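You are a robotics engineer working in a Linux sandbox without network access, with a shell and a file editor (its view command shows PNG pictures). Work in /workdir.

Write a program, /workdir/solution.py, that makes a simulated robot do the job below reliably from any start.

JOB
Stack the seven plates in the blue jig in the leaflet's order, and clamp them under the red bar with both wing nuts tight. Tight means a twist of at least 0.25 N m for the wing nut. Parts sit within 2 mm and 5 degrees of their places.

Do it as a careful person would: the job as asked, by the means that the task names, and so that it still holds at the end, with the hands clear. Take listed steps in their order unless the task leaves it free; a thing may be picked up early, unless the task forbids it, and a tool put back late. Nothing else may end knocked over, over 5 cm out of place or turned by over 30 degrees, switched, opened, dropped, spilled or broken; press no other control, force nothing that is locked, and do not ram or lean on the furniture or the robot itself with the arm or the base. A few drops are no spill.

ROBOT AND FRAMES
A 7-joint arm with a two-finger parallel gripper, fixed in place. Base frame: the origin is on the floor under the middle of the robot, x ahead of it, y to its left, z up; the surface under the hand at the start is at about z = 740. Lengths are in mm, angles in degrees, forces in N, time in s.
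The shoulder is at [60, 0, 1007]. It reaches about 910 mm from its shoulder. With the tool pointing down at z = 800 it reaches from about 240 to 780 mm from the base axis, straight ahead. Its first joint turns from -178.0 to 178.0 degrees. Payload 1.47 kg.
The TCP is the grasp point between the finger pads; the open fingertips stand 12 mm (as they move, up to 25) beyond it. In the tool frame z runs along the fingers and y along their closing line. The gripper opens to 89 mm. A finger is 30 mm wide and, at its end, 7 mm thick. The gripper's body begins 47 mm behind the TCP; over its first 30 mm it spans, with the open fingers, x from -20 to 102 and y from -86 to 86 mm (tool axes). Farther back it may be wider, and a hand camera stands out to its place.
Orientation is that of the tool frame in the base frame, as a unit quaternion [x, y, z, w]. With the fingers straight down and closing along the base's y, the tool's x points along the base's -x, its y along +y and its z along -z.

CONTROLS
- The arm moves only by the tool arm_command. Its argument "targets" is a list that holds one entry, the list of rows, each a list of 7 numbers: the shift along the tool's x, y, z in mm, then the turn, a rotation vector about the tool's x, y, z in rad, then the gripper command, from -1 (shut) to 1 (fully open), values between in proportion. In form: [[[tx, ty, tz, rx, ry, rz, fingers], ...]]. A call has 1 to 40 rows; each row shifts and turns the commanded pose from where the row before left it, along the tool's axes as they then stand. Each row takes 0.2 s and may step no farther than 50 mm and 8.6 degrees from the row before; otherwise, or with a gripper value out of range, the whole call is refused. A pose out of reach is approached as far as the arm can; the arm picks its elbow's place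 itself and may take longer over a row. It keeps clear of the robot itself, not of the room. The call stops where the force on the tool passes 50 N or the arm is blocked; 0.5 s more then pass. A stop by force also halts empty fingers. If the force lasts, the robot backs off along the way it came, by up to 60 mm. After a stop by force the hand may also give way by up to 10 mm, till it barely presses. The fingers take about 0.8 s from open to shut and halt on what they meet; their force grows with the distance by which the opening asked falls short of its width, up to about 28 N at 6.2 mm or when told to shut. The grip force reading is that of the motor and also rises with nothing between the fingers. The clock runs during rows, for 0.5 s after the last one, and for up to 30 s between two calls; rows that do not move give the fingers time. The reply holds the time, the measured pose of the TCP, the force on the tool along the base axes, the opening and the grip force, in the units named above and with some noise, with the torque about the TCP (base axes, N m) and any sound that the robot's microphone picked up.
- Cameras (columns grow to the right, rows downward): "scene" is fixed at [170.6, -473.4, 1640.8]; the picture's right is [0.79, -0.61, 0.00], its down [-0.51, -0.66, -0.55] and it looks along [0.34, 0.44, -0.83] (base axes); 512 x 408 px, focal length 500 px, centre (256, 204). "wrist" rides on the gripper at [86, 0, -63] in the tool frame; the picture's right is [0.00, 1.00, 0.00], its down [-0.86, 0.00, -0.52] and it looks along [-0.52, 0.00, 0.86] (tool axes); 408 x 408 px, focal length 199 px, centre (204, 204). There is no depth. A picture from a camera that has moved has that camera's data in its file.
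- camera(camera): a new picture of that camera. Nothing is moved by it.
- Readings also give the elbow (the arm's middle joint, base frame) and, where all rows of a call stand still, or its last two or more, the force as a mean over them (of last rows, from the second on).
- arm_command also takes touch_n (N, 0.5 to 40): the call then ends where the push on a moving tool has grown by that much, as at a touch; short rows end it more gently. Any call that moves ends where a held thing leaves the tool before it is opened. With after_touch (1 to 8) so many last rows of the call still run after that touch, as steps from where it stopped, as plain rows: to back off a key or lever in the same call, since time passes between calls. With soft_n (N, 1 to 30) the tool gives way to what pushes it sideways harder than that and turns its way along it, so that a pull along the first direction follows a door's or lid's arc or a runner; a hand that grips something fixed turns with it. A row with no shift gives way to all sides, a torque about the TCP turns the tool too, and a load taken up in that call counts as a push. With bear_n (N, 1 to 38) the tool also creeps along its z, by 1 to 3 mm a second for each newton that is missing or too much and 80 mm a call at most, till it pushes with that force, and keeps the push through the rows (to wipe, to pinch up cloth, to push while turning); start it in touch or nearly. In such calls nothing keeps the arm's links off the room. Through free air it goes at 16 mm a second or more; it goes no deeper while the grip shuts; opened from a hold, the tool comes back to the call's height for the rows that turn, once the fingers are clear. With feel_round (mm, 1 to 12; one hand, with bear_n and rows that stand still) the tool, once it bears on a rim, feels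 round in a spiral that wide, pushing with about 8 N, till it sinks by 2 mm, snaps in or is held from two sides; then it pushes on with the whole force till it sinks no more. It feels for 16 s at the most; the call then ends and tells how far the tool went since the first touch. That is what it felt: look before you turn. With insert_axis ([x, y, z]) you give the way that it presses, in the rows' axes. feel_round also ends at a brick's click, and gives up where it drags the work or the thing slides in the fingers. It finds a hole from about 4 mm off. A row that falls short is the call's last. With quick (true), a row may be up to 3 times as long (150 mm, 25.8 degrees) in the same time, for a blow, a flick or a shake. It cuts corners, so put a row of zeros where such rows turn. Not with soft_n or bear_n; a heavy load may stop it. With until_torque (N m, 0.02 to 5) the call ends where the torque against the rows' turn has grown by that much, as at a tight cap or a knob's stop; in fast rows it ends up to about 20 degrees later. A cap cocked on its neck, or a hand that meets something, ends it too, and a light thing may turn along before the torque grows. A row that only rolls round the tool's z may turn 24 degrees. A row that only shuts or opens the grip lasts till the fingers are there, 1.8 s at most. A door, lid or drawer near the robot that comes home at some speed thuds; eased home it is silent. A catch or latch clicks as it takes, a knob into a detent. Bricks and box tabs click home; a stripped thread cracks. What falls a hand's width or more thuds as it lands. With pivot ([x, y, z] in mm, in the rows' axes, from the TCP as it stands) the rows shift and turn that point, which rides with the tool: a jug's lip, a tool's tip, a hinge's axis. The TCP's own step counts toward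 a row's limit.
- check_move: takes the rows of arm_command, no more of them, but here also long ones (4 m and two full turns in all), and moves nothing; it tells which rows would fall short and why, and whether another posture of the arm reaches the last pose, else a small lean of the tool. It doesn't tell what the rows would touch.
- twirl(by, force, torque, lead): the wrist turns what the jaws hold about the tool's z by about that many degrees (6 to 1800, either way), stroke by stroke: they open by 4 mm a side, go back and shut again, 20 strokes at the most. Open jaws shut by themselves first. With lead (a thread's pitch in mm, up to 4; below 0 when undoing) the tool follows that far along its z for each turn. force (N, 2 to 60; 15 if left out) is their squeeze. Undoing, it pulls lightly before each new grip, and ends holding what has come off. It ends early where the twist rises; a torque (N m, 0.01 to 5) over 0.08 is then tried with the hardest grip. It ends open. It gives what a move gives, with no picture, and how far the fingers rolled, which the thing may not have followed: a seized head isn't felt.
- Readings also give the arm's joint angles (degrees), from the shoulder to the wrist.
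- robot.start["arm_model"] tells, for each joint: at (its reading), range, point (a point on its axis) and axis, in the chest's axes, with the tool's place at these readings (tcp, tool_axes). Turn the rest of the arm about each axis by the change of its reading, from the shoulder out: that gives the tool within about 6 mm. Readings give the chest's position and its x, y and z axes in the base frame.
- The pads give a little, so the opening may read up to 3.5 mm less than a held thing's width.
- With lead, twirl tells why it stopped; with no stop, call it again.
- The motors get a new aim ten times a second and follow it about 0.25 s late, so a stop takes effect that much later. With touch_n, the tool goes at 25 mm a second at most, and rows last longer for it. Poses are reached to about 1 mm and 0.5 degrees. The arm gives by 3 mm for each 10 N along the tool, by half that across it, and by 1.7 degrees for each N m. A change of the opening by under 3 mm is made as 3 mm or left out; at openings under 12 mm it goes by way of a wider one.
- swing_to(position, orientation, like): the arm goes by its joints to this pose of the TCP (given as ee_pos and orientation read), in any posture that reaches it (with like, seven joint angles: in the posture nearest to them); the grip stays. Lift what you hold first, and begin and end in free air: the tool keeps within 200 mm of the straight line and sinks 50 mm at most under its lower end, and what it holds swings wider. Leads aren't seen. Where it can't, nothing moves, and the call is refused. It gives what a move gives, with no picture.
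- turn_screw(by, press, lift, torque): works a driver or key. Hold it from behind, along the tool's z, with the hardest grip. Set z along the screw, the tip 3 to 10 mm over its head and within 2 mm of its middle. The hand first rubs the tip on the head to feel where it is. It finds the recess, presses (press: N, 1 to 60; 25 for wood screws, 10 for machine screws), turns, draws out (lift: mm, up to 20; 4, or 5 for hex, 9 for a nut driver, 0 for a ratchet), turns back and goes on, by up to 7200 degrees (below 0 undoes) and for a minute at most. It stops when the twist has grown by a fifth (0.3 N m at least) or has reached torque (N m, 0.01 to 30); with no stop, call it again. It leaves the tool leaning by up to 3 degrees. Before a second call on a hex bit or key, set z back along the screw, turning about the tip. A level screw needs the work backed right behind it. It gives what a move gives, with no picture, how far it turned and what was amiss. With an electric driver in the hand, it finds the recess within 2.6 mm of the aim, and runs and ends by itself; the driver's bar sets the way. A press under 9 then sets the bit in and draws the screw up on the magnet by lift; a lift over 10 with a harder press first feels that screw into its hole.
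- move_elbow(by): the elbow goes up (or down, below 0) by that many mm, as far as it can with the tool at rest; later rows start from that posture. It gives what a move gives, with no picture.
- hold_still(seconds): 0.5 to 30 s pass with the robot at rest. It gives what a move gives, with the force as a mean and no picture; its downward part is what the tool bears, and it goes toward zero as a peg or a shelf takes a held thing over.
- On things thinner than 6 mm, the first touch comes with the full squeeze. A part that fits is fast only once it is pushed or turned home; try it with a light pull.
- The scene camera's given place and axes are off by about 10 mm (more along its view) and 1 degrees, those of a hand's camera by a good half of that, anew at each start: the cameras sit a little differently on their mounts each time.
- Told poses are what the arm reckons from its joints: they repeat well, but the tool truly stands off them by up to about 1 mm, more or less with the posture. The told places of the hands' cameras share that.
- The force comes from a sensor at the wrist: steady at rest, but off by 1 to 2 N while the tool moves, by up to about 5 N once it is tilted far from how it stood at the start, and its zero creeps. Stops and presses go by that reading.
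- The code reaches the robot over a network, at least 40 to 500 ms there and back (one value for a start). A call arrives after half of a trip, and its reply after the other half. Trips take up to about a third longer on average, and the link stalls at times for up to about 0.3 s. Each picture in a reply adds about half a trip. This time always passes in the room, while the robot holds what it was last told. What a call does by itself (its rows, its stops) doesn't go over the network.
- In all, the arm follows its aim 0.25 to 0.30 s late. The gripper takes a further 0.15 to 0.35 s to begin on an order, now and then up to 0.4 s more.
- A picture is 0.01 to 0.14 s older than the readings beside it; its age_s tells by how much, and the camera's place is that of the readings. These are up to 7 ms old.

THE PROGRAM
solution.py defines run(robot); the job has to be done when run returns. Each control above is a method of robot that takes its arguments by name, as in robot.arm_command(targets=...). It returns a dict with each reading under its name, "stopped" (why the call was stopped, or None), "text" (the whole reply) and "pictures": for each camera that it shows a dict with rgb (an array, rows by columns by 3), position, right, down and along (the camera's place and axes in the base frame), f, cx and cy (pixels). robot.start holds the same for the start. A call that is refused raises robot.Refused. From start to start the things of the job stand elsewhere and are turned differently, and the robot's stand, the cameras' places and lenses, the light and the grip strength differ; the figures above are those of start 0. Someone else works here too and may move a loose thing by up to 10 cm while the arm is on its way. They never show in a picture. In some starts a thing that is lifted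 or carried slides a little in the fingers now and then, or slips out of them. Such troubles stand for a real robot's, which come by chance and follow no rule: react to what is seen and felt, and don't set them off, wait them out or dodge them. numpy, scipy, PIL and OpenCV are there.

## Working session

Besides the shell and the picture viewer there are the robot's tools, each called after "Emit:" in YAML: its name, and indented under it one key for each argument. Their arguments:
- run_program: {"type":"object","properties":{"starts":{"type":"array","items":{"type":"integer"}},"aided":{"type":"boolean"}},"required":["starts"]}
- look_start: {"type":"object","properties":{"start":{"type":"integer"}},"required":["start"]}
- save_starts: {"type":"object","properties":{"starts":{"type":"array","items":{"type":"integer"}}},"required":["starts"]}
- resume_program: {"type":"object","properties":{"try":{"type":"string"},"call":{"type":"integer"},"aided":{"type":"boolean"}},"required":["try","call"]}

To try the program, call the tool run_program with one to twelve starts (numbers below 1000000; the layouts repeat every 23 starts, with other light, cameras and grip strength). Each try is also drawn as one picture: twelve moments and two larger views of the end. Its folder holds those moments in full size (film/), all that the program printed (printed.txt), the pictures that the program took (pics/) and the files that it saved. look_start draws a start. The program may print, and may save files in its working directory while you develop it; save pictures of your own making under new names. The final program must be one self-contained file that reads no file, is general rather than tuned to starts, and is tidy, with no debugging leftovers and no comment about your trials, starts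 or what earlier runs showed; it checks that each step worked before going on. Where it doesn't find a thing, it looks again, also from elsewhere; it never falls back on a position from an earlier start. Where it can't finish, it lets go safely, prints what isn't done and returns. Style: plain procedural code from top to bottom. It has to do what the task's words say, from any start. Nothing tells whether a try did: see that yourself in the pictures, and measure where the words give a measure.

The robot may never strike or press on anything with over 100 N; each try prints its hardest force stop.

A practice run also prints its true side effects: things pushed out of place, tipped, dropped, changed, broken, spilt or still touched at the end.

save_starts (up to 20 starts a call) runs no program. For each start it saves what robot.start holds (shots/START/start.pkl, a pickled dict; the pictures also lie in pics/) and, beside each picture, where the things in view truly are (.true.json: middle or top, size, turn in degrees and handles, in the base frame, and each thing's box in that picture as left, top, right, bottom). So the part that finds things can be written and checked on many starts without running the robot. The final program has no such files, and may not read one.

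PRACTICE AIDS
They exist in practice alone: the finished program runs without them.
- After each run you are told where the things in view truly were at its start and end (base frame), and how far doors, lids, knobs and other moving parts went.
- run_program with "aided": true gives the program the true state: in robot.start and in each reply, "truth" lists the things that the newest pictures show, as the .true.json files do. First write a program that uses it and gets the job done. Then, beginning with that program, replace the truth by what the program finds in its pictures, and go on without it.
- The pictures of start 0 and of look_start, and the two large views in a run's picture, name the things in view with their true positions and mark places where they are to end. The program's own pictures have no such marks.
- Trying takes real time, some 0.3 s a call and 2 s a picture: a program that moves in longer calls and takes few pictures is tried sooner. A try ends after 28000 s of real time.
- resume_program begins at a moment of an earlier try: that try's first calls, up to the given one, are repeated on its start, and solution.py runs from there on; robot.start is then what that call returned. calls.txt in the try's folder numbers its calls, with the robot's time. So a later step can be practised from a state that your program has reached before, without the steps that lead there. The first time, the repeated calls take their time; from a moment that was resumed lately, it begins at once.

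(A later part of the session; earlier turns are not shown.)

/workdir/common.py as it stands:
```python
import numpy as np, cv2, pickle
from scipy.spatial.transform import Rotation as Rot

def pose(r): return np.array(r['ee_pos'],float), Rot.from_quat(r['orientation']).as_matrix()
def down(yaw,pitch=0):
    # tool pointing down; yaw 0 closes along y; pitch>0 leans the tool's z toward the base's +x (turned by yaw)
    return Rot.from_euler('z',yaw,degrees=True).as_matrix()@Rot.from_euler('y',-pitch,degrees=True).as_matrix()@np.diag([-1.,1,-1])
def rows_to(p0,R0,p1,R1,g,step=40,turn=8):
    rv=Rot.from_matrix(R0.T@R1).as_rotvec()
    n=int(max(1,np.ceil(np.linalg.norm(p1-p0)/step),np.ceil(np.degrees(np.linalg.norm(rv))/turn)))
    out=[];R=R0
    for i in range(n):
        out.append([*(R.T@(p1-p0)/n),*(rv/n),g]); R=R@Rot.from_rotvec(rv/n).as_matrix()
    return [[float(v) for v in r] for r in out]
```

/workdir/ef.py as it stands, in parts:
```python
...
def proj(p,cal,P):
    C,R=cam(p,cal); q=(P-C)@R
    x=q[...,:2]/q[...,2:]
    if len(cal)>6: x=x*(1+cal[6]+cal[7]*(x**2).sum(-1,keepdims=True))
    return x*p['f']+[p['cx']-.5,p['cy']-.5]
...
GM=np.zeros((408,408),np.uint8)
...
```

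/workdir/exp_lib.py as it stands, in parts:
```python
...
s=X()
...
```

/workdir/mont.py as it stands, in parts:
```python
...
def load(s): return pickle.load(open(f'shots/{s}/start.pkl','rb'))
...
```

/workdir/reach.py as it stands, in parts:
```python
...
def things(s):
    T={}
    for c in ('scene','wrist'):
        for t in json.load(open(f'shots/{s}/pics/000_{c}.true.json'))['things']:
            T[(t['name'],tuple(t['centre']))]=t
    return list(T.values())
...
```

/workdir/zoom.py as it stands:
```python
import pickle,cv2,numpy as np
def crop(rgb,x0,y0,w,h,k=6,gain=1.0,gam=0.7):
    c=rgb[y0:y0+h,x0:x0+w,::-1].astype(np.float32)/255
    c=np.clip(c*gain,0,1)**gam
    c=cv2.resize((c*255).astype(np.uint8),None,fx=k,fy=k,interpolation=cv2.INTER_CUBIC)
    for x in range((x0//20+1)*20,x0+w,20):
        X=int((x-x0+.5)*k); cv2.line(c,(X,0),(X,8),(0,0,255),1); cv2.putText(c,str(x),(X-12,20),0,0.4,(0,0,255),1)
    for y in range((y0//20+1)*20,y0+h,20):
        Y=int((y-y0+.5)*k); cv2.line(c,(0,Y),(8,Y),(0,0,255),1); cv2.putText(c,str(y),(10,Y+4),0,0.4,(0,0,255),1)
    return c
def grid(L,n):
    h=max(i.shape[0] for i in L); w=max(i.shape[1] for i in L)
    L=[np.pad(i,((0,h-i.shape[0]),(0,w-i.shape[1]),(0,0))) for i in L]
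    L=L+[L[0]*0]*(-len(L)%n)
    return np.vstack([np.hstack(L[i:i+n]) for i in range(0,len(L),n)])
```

```bash
cd /workdir && cat ba2.py && cat solution.py | head -120 && cat mont.py reach.py
```

```text
from ef import *
from zoom import grid
S=[s[2] for s in pickle.load(open('runs/005_start0/shots.pkl','rb'))]
A=[list(s['pictures'].values())[0] for s in pickle.load(open('runs/004_start0/shots.pkl','rb'))]
V=S[1:14]
D0=dict(bu=99,bv=42.5,bh=12,wu=60,wi=52.5,wv=22.5,wh=64,pu=40,pv=18.5,au=50,av=13.5,ah=22,su=76,sh=94,sr=5,tr=4,z0=0)
K=list(D0)
def model(D):
    D=type('D',(),D); E=[];B=[]
    B.append(([-D.bu,-D.bv,0],[D.bu,D.bv,D.bh])); B.append(([-D.au,-D.av,0],[D.au,D.av,D.ah]))
    for s in (1,-1):
        E+=[([-D.bu,s*D.bv,D.bh],[D.bu,s*D.bv,D.bh]),([s*D.bu,-D.bv,D.bh],[s*D.bu,D.bv,D.bh]),([-D.bu,s*D.bv,D.z0],[D.bu,s*D.bv,D.z0]),([s*D.bu,-D.bv,D.z0],[s*D.bu,D.bv,D.z0]),
            ([-D.au,s*D.av,D.ah],[D.au,s*D.av,D.ah]),([s*D.wu,-D.wv,D.wh],[s*D.wu,D.wv,D.wh]),([s*D.wi,-D.wv,D.wh],[s*D.wi,D.wv,D.wh])]
        B.append(([s*51,-D.wv,0],[s*D.wu,D.wv,D.wh-5]));B.append(([s*D.wi,-D.wv,0],[s*D.wu,D.wv,D.wh]));B.append(([s*D.su-5,-5,0],[s*D.su+5,5,D.sh-1]))
        for t in (1,-1):
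            B.append(([s*D.pu,t*17,0],[s*D.wu,t*D.wv,D.wh-5]));B.append(([s*D.pu,t*D.pv,0],[s*D.wu,t*D.wv,D.wh]))
            E+=[([s*D.pu,t*D.wv,D.wh],[s*D.wu,t*D.wv,D.wh]),([s*D.pu,t*D.pv,D.wh],[s*51,t*D.pv,D.wh]),([s*D.pu,t*D.wv,D.bh],[s*D.pu,t*D.wv,D.wh]),([s*D.wu,t*D.wv,D.bh],[s*D.wu,t*D.wv,D.wh]),([s*D.pu,t*D.wv,D.bh],[s*D.wu,t*D.wv,D.bh])]
    B=[(np.minimum(a,b),np.maximum(a,b)) for a,b in B]
    return np.array(E,float),B
E0,_=model(D0)
ei=np.concatenate([[i]*max(2,int(np.linalg.norm(e[1]-e[0])/3)) for i,e in enumerate(E0)]); et=np.concatenate([(np.arange((ei==i).sum())+1)/((ei==i).sum()+1) for i in range(len(E0))])
def pts(x,p):
    D=dict(zip(K,x[11:])); E,B=model(D)
    P=E[ei,0]+(E[ei,1]-E[ei,0])*et[:,None]; T=E[ei,1]-E[ei,0]
    Rj=Rot.from_euler('z',x[10]).as_matrix(); o=np.array([x[8],x[9],740]); C=(cam(p,x[:8])[0]-o)@Rj
    for s in (1,-1):
        c=np.array([s*D['su'],0,0]); d=C-c; d[2]=0; n=np.cross(d,[0,0,1])/np.linalg.norm(d)
        for t in (1,-1):
            z=np.linspace(40,88,14)
            P=np.r_[P,c+t*n*(D['sr'])+z[:,None]*[0,0,1]];T=np.r_[T,np.tile([0,0,1],(14,1))]
    for s in (1,-1):
        a=np.linspace(0,2*np.pi,12,endpoint=False)
        P=np.r_[P,np.c_[s*D['su']+D['tr']*np.cos(a),D['tr']*np.sin(a),D['sh']+0*a]];T=np.r_[T,np.c_[-np.sin(a),np.cos(a),0*a]]
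    T=T/np.linalg.norm(T,axis=1)[:,None]
    return P,T,Rj,o,C,B
x=np.r_[np.array([2,4,-1,.009,-.015,.003,0,0]),604.4,11,np.pi/2,[D0[k] for k in K]]
for it,reach in enumerate((5,4,3,3,2,2,2,2)):
    M=[]
    for p in V:
        P,T,Rj,o,C,B=pts(x,p)
        uv=proj(p,x[:8],P@Rj.T+o); t=proj(p,x[:8],(P+T)@Rj.T+o)-uv; t/=np.linalg.norm(t,axis=1)[:,None]; n=np.c_[-t[:,1],t[:,0]]
        hid=hidden(C,P,B); hid[-80:]=hidden(C,P[-80:],[b for b in B if b[1][2]<80])
        ok=~hid&(uv>4).all(1)&(uv<403).all(1); ok[ok]&=GM[uv[ok,1].astype(int),uv[ok,0].astype(int)]==0
        i=np.where(ok)[0]; d,g=search(p,uv[i],n[i],reach); k=g>0.05
        M.append((i[k],(uv[i]+d[:,None]*n[i])[k],n[i][k],np.minimum(g[k]/.25,1)))
    def res(x,sep=False):
        out=[]
        for p,(i,uv,n,w) in zip(V,M):
            P,T,Rj,o,C,B=pts(x,p)
            out.append(((proj(p,x[:8],P[i]@Rj.T+o)-uv)*n).sum(1)*w)
        if sep: return out
        return np.r_[np.concatenate(out),(x[11:]-[D0[k] for k in K])*.05,x[-1]*30,x[6:8]*(1e4 if it<6 else 1)]
    r=least_squares(res,x,loss='cauchy',f_scale=reach/6,x_scale=np.r_[1,1,1,.01,.01,.01,.01,.01,1,1,.01,np.ones(len(K))],max_nfev=25); x=r.x
    if it in(5,7):
        print(reach,x[:3].round(2),np.degrees(x[3:6]).round(2),x[6:8].round(4),x[8:10].round(2),np.degrees(x[10]).round(2),np.median(abs(r.fun)).round(3))
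        print({k:float(round(v,2)) for k,v in zip(K,x[11:])})
print([float(np.median(abs(o)).round(2)) for o in res(x,True)])
ims=[]
for j in (1,4,10,6):
    p=V[j];i,uv,n,w=M[j];P,T,Rj,o,C,B=pts(x,p);q=proj(p,x[:8],P[i]@Rj.T+o)
    im=cv2.resize(((p['rgb'][:,:,::-1]/255.)**.7*255).astype(np.uint8),None,fx=3,fy=3,interpolation=cv2.INTER_CUBIC)
    for a in q: cv2.circle(im,tuple(((a+.5)*3).astype(int)),1,(0,0,255),-1)
    a=(q.min(0)*3-20).clip(0).astype(int);b=(q.max(0)*3+20).astype(int); im=im[a[1]:b[1],a[0]:b[0]]
    ims.append(im if im.shape[1]>im.shape[0] else np.rot90(im))
cv2.imwrite('v/a.png',grid(ims,2))
# per view: free 6-dof of the jig
for p,(i,uv,n,w) in zip(V,M):
    P,T,Rj,o,C,B=pts(x,p)
    f=lambda y:((proj(p,x[:8],P[i]@Rot.from_rotvec([0,0,y[3]/100]).as_matrix().T@Rj.T+o+y[:3])-uv)*n).sum(1)*w
    r=least_squares(f,np.zeros(4),loss='cauchy',f_scale=.3)
    print(r.x.round(2),np.median(abs(r.fun)).round(2))
import numpy as np, cv2, pickle
from scipy.spatial.transform import Rotation as Rot
class X: pass
s=X()
def down(yaw,pitch=0):
    return Rot.from_euler('z',yaw,degrees=True).as_matrix()@Rot.from_euler('y',-pitch,degrees=True).as_matrix()@np.diag([-1.,1,-1])
def pose(): return np.array(s.r['ee_pos'],float), Rot.from_quat(s.r['orientation']).as_matrix()
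def show(tag):
    r=s.r
    extra={k:v for k,v in r.items() if k not in('stopped','text','time_s','ee_pos','orientation','contact_force','ft_torque','opening','grip_force','joint angles','elbow','chest position','chest axes','truth','pictures') and not k.startswith(('joints allow','stopped in'))}
    R=pose()[1]
    print(tag,r['time_s'],r['ee_pos'],'yaw %.1f'%np.degrees(np.arctan2(-R[1,0],-R[0,0])),'F',r['contact_force'],'T',r['ft_torque'],'o',r['opening'],r['grip_force'],'j7',r['joint angles'][6],(r['stopped'] or '')[:70],extra or '')
def rows(L,tag='rows',**kw):
    s.r=s.robot.arm_command(targets=[[[float(v) for v in r] for r in L]],**kw); show(tag)
def go(p,R,step=40,tag='go',**kw):
    p0,R0=pose(); p1=np.array(p,float)
    rv=Rot.from_matrix(R0.T@R).as_rotvec()
    n=int(max(1,np.ceil(np.linalg.norm(p1-p0)/step),np.ceil(np.degrees(np.linalg.norm(rv))/8)))
    out=[];Q=R0
    for i in range(n):
        out.append([*(Q.T@(p1-p0)/n),*(rv/n),s.g]); Q=Q@Rot.from_rotvec(rv/n).as_matrix()
    rows(out,tag,**kw)
def fine(p,R):
    for i in range(4):
        go(p,R,tag='fine')
        if np.linalg.norm((pose()[0]-p)[:2])<.4: break
def grip(o):
    s.g=max(-1,o/44.45-1); rows([[0,0,0,0,0,0,s.g]],'grip')
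def still():
    s.r=s.robot.hold_still(seconds=0.5); show('still')
def snap(tag):
    c=s.robot.camera(camera='wrist'); s.shots.append((tag,{k:v for k,v in s.r.items() if k!='truth'},c['pictures']['wrist']))
    pickle.dump(s.shots,open('shots.pkl','wb'))
def begin(robot):
    s.robot=robot; s.r=robot.start; s.g=1; s.shots=[]
def run(robot):
    begin(robot)
    T={}
    y0=s.r['ee_pos'][1]
    s.r=robot.swing_to(position=[450,y0*.5,1070],orientation=Rot.from_matrix(down(-180)).as_quat().tolist(),like=[np.degrees(np.arctan2(y0*.5,390)),-10,0,110,0,80,0])
    for x,lean,ys in ((500,0,(330,110,-120,-350)),(590,-25,(-350,-120,110,330))):
        for y in ys:
            go([x,y,950],down(-180,lean))
            c=robot.camera(camera='wrist'); s.shots.append(('survey',{k:v for k,v in s.r.items() if k!='truth'},c['pictures']['wrist']))
            for t in c['truth']: T[t['name'],tuple(t['centre'])]=t
    pickle.dump((s.shots,list(T.values()),robot.start['pictures']),open('shots.pkl','wb'))
    print('.'*3000)
import pickle,cv2,numpy as np,sys
def load(s): return pickle.load(open(f'shots/{s}/start.pkl','rb'))
if __name__=='__main__':
    for k in range(2):
        ims=[]
        for s in range(k*6,k*6+6):
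            im=load(s)['pictures']['scene']['rgb'][:,:,::-1].copy()
            cv2.putText(im,str(s),(5,400),0,0.8,(0,0,255),2)
            ims.append(im)
        cv2.imwrite(f'v/m{k}.png',np.vstack([np.hstack(ims[:3]),np.hstack(ims[3:])]))
from mont import *
from common import *
import json
def things(s):
    T={}
    for c in ('scene','wrist'):
        for t in json.load(open(f'shots/{s}/pics/000_{c}.true.json'))['things']:
            T[(t['name'],tuple(t['centre']))]=t
    return list(T.values())
def stretch(p,R):
    z=R[:,2]; c=p-246.8*z-np.array([60,0,1007.])
    a=c@z; r=np.linalg.norm(c-a*z)
    return np.hypot(a,r-76)
if __name__=='__main__':
  for s in (0,5,16):
    m=load(s)['arm_model']; P=np.array(m['point'])
    print(np.linalg.norm(P[3]-P[0]),np.linalg.norm(P[4]-P[3]),np.linalg.norm(P[6]-P[5]),np.linalg.norm(np.array(m['tcp'])-P[6]))
  for s in range(23):
    out=[]
    for t in things(s):
        if 'rest' in t['name'] or 'leaf' in t['name']: continue
        p=np.array(t['centre'])+[0,0,15]
        yaw=t['yaw'] if 'nut' not in t['name'] else np.degrees(np.arctan2(p[1],p[0]-60))
        for lean in range(0,70):
            if stretch(p,down(yaw-180,-lean))<640: break
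        if lean: out.append(f"{t['name'][:6]}:{lean}(r{np.hypot(p[0]-60,p[1]):.0f},off{yaw-np.degrees(np.arctan2(p[1],p[0]-60)):.0f})")
    print(s,*out)
```

```bash
cd /workdir && cat > m3.py <<'E'
import pickle,cv2,numpy as np,sys
from zoom import grid
S,T,P=pickle.load(open(f'runs/010_start{sys.argv[1]}/shots.pkl','rb'))
cv2.imwrite('v/a.png',grid([s[2]['rgb'][:,:,::-1] for s in S],4))
print(T[0]); print(S[0][1]['text']); print(S[0][2].keys())
E
python m3.py 24
```

```text
{'name': 'thick black plate', 'centre': [701.0, 191.0, 758.0], 'size': [100.0, 32.0, 9.0], 'yaw': -14.0, 'tilt': 0, 'foot_top_z': [754.0, 763.0]}
time_s: 6.2
ee_pos: [501.4, 329.8, 950.5]
orientation: [1.0, 0.0, 0.003, 0.0]
contact_force: [0.2, 0.0, -0.1]
ft_torque: [0.0, 0.03, 0.0]
opening: 88.7
grip_force: 0.1
joint angles: [14.9, 17.5, 25.0, 99.3, -8.3, 64.8, 42.4]
elbow: [183.0, 56.1, 1271.9]
joints allow a turn about the tool's z of: [140.0, -250.0]
chest position: [0.0, -0.0, 1007.1]
chest axes: [[1.0, 0.0, 0.0], [0.0, 1.0, 0.0], [0.0, 0.0, 1.0]]
dict_keys(['position', 'right', 'down', 'along', 'f', 'cx', 'cy', 'age_s', 'rgb'])
```

View /workdir/v/a.png

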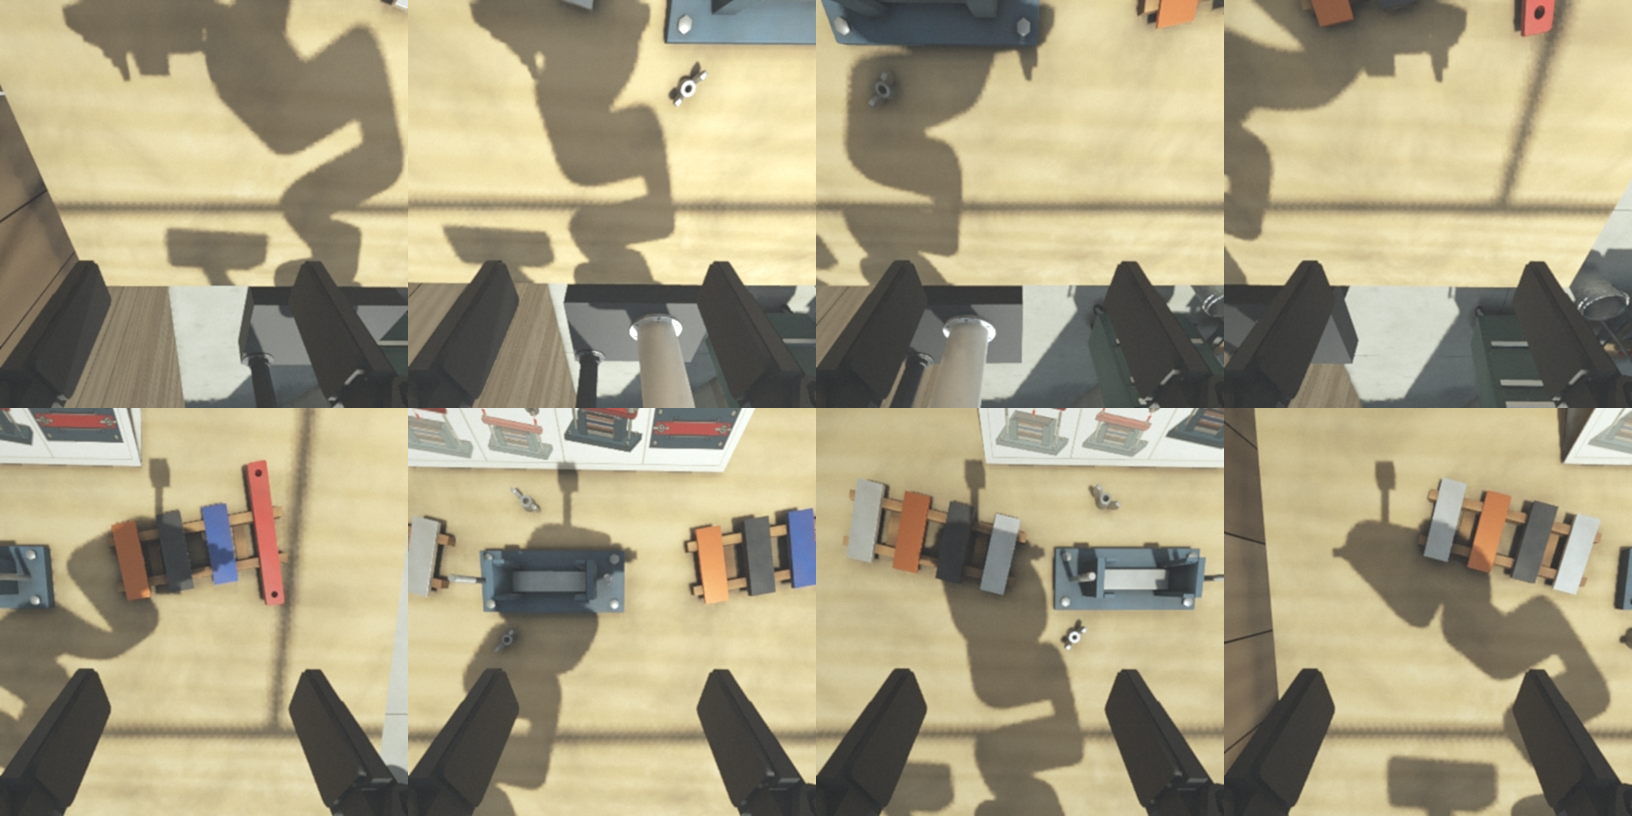

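View /workdir/start0/pics/000_scene.png

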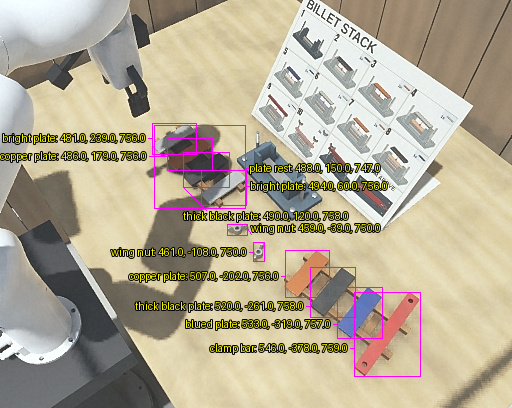

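```bash
cd /workdir && cat > st1.py <<'E'
from ef import *
import matplotlib; matplotlib.use('Agg')
E
python -c "import matplotlib" 2>&1; cat > st1.py <<'E'
from ef import *
def chroma(rgb):
    G=np.log(rgb.astype(np.float32)+4); return np.stack([G[...,0]-G[...,1],G[...,2]-G[...,1],G[...,1]],-1)
D={}
for s in range(23,31):
    S,T,P=pickle.load(open(f'runs/010_start{s}/shots.pkl','rb'))
    tb=[]
    for _,r,p in S:
        g=np.mgrid[400:800:5,-450:400:5].reshape(2,-1).T; uv=proj(p,np.zeros(6),np.c_[g,np.full(len(g),740)]).round().astype(int)
        ok=(uv>0).all(1)&(uv<408).all(1); uv=uv[ok]; uv=uv[GM[uv[:,1],uv[:,0]]==0]
        px=p['rgb'][uv[:,1],uv[:,0]]; tab=np.median(chroma(px),0); tb.append(tab)
        for t in T:
            if not('plate' in t['name'] or 'bar' in t['name']) or 'rest' in t['name']: continue
            g=np.mgrid[-35:36:5,-5:6:5].reshape(2,-1).T; R=Rot.from_euler('z',t['yaw'],degrees=True).as_matrix()
            uv=proj(p,np.zeros(6),np.c_[g,np.full(len(g),t['size'][2]/2)]@R.T+t['centre']).round().astype(int)
            if not((uv>0).all() and (uv<408).all()) or GM[uv[:,1],uv[:,0]].any(): continue
            D.setdefault(t['name'],[]).append(np.median(chroma(p['rgb'][uv[:,1],uv[:,0]]),0)-tab)
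    print(s,np.mean(tb,0).round(2),np.std(tb,0).round(2),round(S[0][2]['f'],1))
for k,v in D.items():
    print(k,len(v)); print(np.percentile(v,[0,10,50,90,100],axis=0).T.round(2))
E
python st1.py
cat > lf.py <<'E'
from ef import *
from reach import things
from mont import load
from zoom import grid
ims=[]
for s in range(23):
    T=[t for t in things(s) if 'leaf' in t['name']]
    print(s,[(t['centre'],t['size'],t['yaw']) for t in T][:1])
E
python lf.py
```

```text
Traceback (most recent call last):
  File "<string>", line 1, in <module>
    import matplotlib
ModuleNotFoundError: No module named 'matplotlib'
23 [ 0.14 -0.24  5.1 ] [0.   0.02 0.13] 198.6
24 [ 0.07 -0.24  5.23] [0.   0.01 0.12] 198.6
25 [ 0.07 -0.17  5.35] [0.   0.   0.08] 198.6
26 [ 0.09 -0.22  5.22] [0.   0.   0.06] 198.6
27 [ 0.11 -0.2   5.11] [0.   0.01 0.1 ] 198.6
28 [ 0.11 -0.23  5.05] [0.   0.02 0.18] 198.6
29 [ 0.1  -0.16  5.28] [0.   0.01 0.02] 198.6
30 [ 0.06 -0.17  5.21] [0.   0.   0.05] 198.6
thick black plate 40
[[-0.12 -0.1  -0.08 -0.06 -0.04]
 [ 0.16  0.18  0.2   0.25  0.26]
 [-1.1  -1.   -0.62 -0.34 -0.04]]
bright plate 41
[[-0.13 -0.11 -0.09 -0.08 -0.05]
 [ 0.16  0.17  0.21  0.24  0.25]
 [-0.41 -0.27  0.03  0.23  0.69]]
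copper plate 37
[[-0.08 -0.04  0.3   0.37  0.4 ]
 [-0.21 -0.2  -0.15  0.07  0.12]
 [-0.8  -0.52 -0.19  0.23  0.48]]
blued plate 16
[[-0.29 -0.27 -0.25 -0.22 -0.19]
 [ 0.5   0.5   0.57  0.6   0.63]
 [-0.93 -0.72 -0.37 -0.1   0.07]]
clamp bar 12
[[ 0.25  0.29  0.42  0.52  0.57]
 [ 0.09  0.12  0.15  0.16  0.16]
 [-0.46 -0.43 -0.31 -0.16  0.05]]
0 []
1 []
2 []
3 []
4 []
5 []
6 []
7 []
8 []
9 []
10 []
11 []
12 []
13 []
14 []
15 []
16 []
17 []
18 []
19 []
20 []
21 []
22 []
```

```bash
cd /workdir && cat > nz.py <<'E'
from ef import *
from zoom import *
cal=np.r_[2.25,3.21,-.2,np.radians([.27,-.88,.09])]
S=pickle.load(open('runs/005_start0/shots.pkl','rb'))
ims=[]
for t,r,p in S[14:19]:
    for c in ([459,-39,750],[461,-108,750]):
        uv=proj(p,cal,np.array(c,float)); d=np.linalg.norm(p['position']-c)
        if (uv>45).all() and (uv<363).all() and d<170:
            ims.append(crop(p['rgb'],int(uv[0])-44,int(uv[1])-44,88,88,4,1,.8))
for f in ('007','009'):
  S=pickle.load(open(f'runs/{f}_start0/shots.pkl','rb'))
  print([s[0] for s in S])
  for t,r,p in (S if f=='007' else S[::5]):
    best=None
    for c in ([604.5,86.9,830],[604.5,-65.1,830],np.array(r['ee_pos'])-[0,0,16]):
        c=np.array(c,float)
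        if np.linalg.norm((c-r['ee_pos'])[:2])<30 and (best is None or r['opening']<45): best=c
    uv=proj(p,cal,best)
    ims.append(crop(p['rgb'],int(uv[0])-44,int(uv[1])-44,88,88,4,1,.8))
print(len(ims))
cv2.imwrite('v/a.png',grid(ims[:20],5))
E
python nz.py
```

```text
['look', 'pre', 'held', 'mouth', 'touch', 'turned', 'pulled', 'open', 'up', 'look', 'pre', 'held', 'mouth', 'touch', 'turned', 'pulled', 'open', 'up']
['nut', 'nut', 'nut', 'nut', 'nut', 'nut', 'nut', 'nut', 'nut', 'nut', 'nut', 'nut', 'nut', 'nut', 'nut', 'nut', 'nut', 'nut', 'nut', 'nut', 'nut', 'nut', 'nut', 'nut', 'nut', 'nut', 'nut', 'nut', 'A', 'tight', 'open', 'A', 'tight', 'open', 'A', 'tight', 'open', 'A', 'tight', 'open']
31
```

View /workdir/v/a.png

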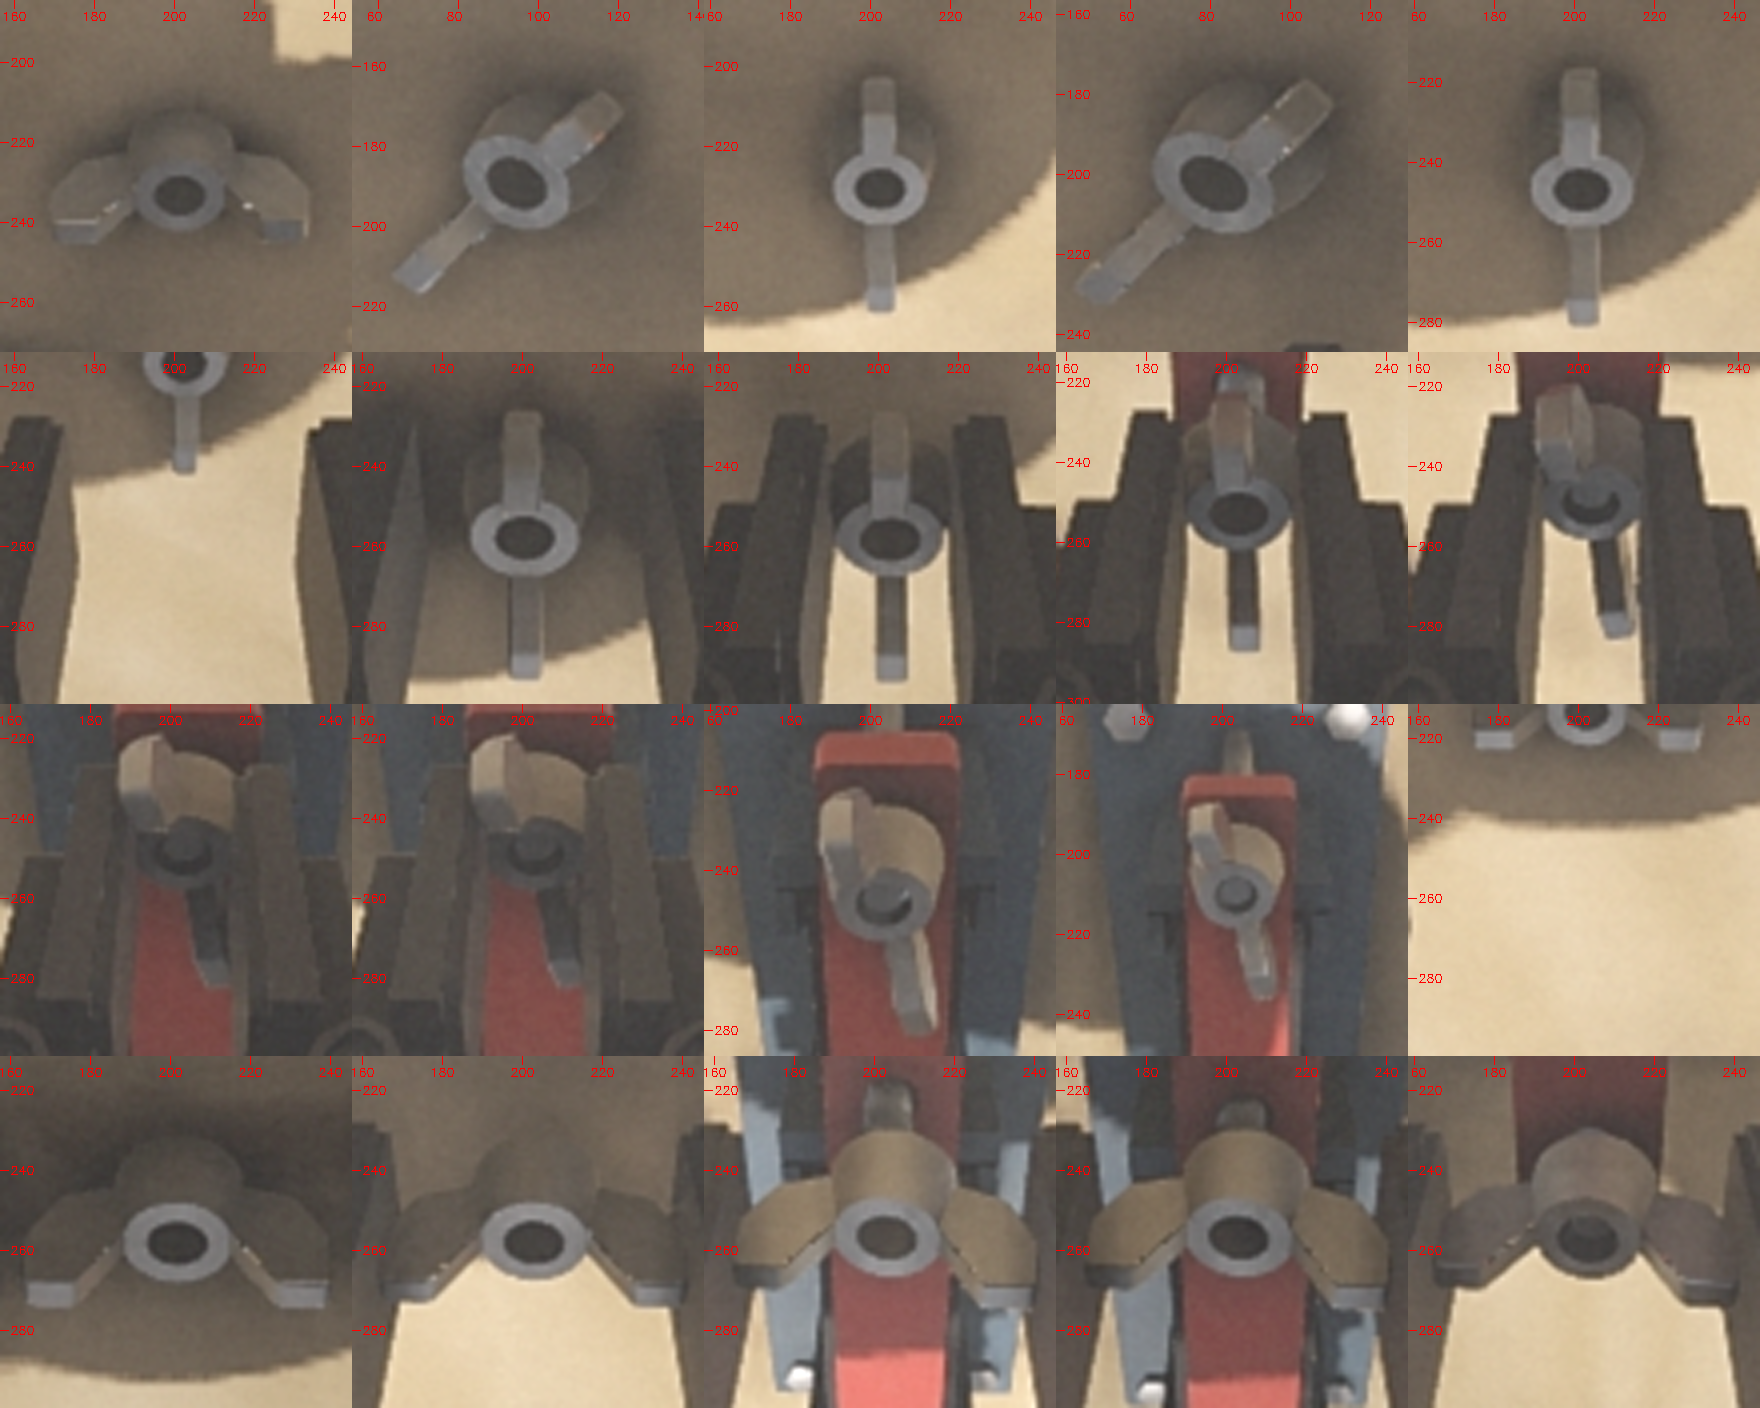

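```bash
cd /workdir && cat > st2.py <<'E'
from ef import *
from mont import load
def chroma(rgb):
    G=np.log(rgb.astype(np.float32)+4); return np.stack([G[...,0]-G[...,1],G[...,2]-G[...,1],G[...,1]],-1)
for s in list(range(23,31))+[0]:
    if s: S,T,P=pickle.load(open(f'runs/010_start{s}/shots.pkl','rb'))
    else: S=pickle.load(open('runs/005_start0/shots.pkl','rb'))[1:9]; T=[]
    fi=[];gr=[];tb=[];sat=[]
    for _,r,p in S:
        fi.append(chroma(np.r_[p['rgb'][300:340,55:80].reshape(-1,3),p['rgb'][300:340,328:353].reshape(-1,3)].mean(0)))
        px=p['rgb'][:200].reshape(-1,3); c=chroma(px); k=(c[:,0]-c[:,1]>.15)
        g=c[k,2]; lo,hi=np.percentile(g,[5,90]); tb.append(np.r_[np.median(c[k][g<lo],0),np.median(c[k][g>hi],0)]); sat.append((px.max(1)>=250).mean())
    print(s,np.median(fi,0).round(2),np.std(fi,0).round(2),np.median(tb,0).round(2),np.round(np.max(sat),2), 'noise',np.std(np.diff(p['rgb'][300:340,60:75].astype(float),axis=0)).round(1))
E
python st2.py
cat > lf.py <<'E'
from ef import *
from zoom import *
import glob,json
from mont import load
ims=[]
for s in range(23):
    im=load(s)['pictures']['scene']['rgb']; g=im.astype(float)
    m=((abs(np.log((g[...,2]+4)/(g[...,0]+4)))<.17)&(g.mean(2)>120)).astype(np.uint8); m[:,:200]=0; m[300:]=0
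    m=cv2.morphologyEx(m,cv2.MORPH_CLOSE,np.ones((5,5))); m=cv2.morphologyEx(m,cv2.MORPH_OPEN,np.ones((15,15)))
    n,l,st,c=cv2.connectedComponentsWithStats(m); i=1+np.argmax(st[1:,4]); x,y=c[i].astype(int)
    x=np.clip(x-110,0,512-220); y=np.clip(y-100,0,200)
    o=cv2.resize(im[y:y+200,x:x+220,::-1],None,fx=1.4,fy=1.4,interpolation=cv2.INTER_CUBIC); cv2.putText(o,str(s),(3,270),0,.7,(0,0,255),2); ims.append(o)
cv2.imwrite('v/a.png',grid(ims,6))
E
python lf.py
```

```text
23 [ 0.09 -0.09  4.19] [0.01 0.03 0.11] [ 0.16 -0.12  4.25  0.13 -0.26  5.31] 0.02 noise 19.0
24 [ 0.01 -0.04  4.18] [0.01 0.01 0.04] [ 0.08 -0.16  4.53  0.05 -0.23  5.42] 0.13 noise 1.4
25 [ 0.02 -0.05  4.45] [0.01 0.03 0.15] [ 0.11 -0.12  4.61  0.06 -0.16  5.47] 0.51 noise 12.8
26 [ 0.03 -0.04  4.12] [0.   0.01 0.06] [ 0.13 -0.16  4.69  0.08 -0.21  5.34] 0.03 noise 1.7
27 [ 0.06 -0.06  4.03] [0.   0.01 0.08] [ 0.13 -0.12  4.32  0.1  -0.2   5.26] 0.06 noise 4.1
28 [ 0.05 -0.04  4.01] [0.   0.01 0.05] [ 0.12 -0.12  4.18  0.1  -0.24  5.23] 0.0 noise 1.9
29 [ 0.05 -0.05  4.48] [0.02 0.04 0.17] [ 0.11 -0.11  4.44  0.08 -0.15  5.38] 0.15 noise 9.4
30 [ 0.01 -0.01  4.05] [0.   0.   0.05] [ 0.08 -0.13  4.61  0.06 -0.16  5.33] 0.0 noise 2.3
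0 [ 0.06 -0.06  4.06] [0.   0.01 0.06] [ 0.13 -0.1   4.08  0.12 -0.22  5.33] 0.3 noise 3.7Traceback (most recent call last):
  File "/workdir/lf.py", line 10, in <module>
    n,l,st,c=cv2.connectedComponentsWithStats(m); i=1+np.argmax(st[1:,4]); x,y=c[i].astype(int)
                                                      ~~~~~~~~~^^^^^^^^^^
    return _wrapfunc(a, 'argmax', axis=axis, out=out, **kwds)
    return bound(*args, **kwds)
ValueError: attempt to get argmax of an empty sequence
```

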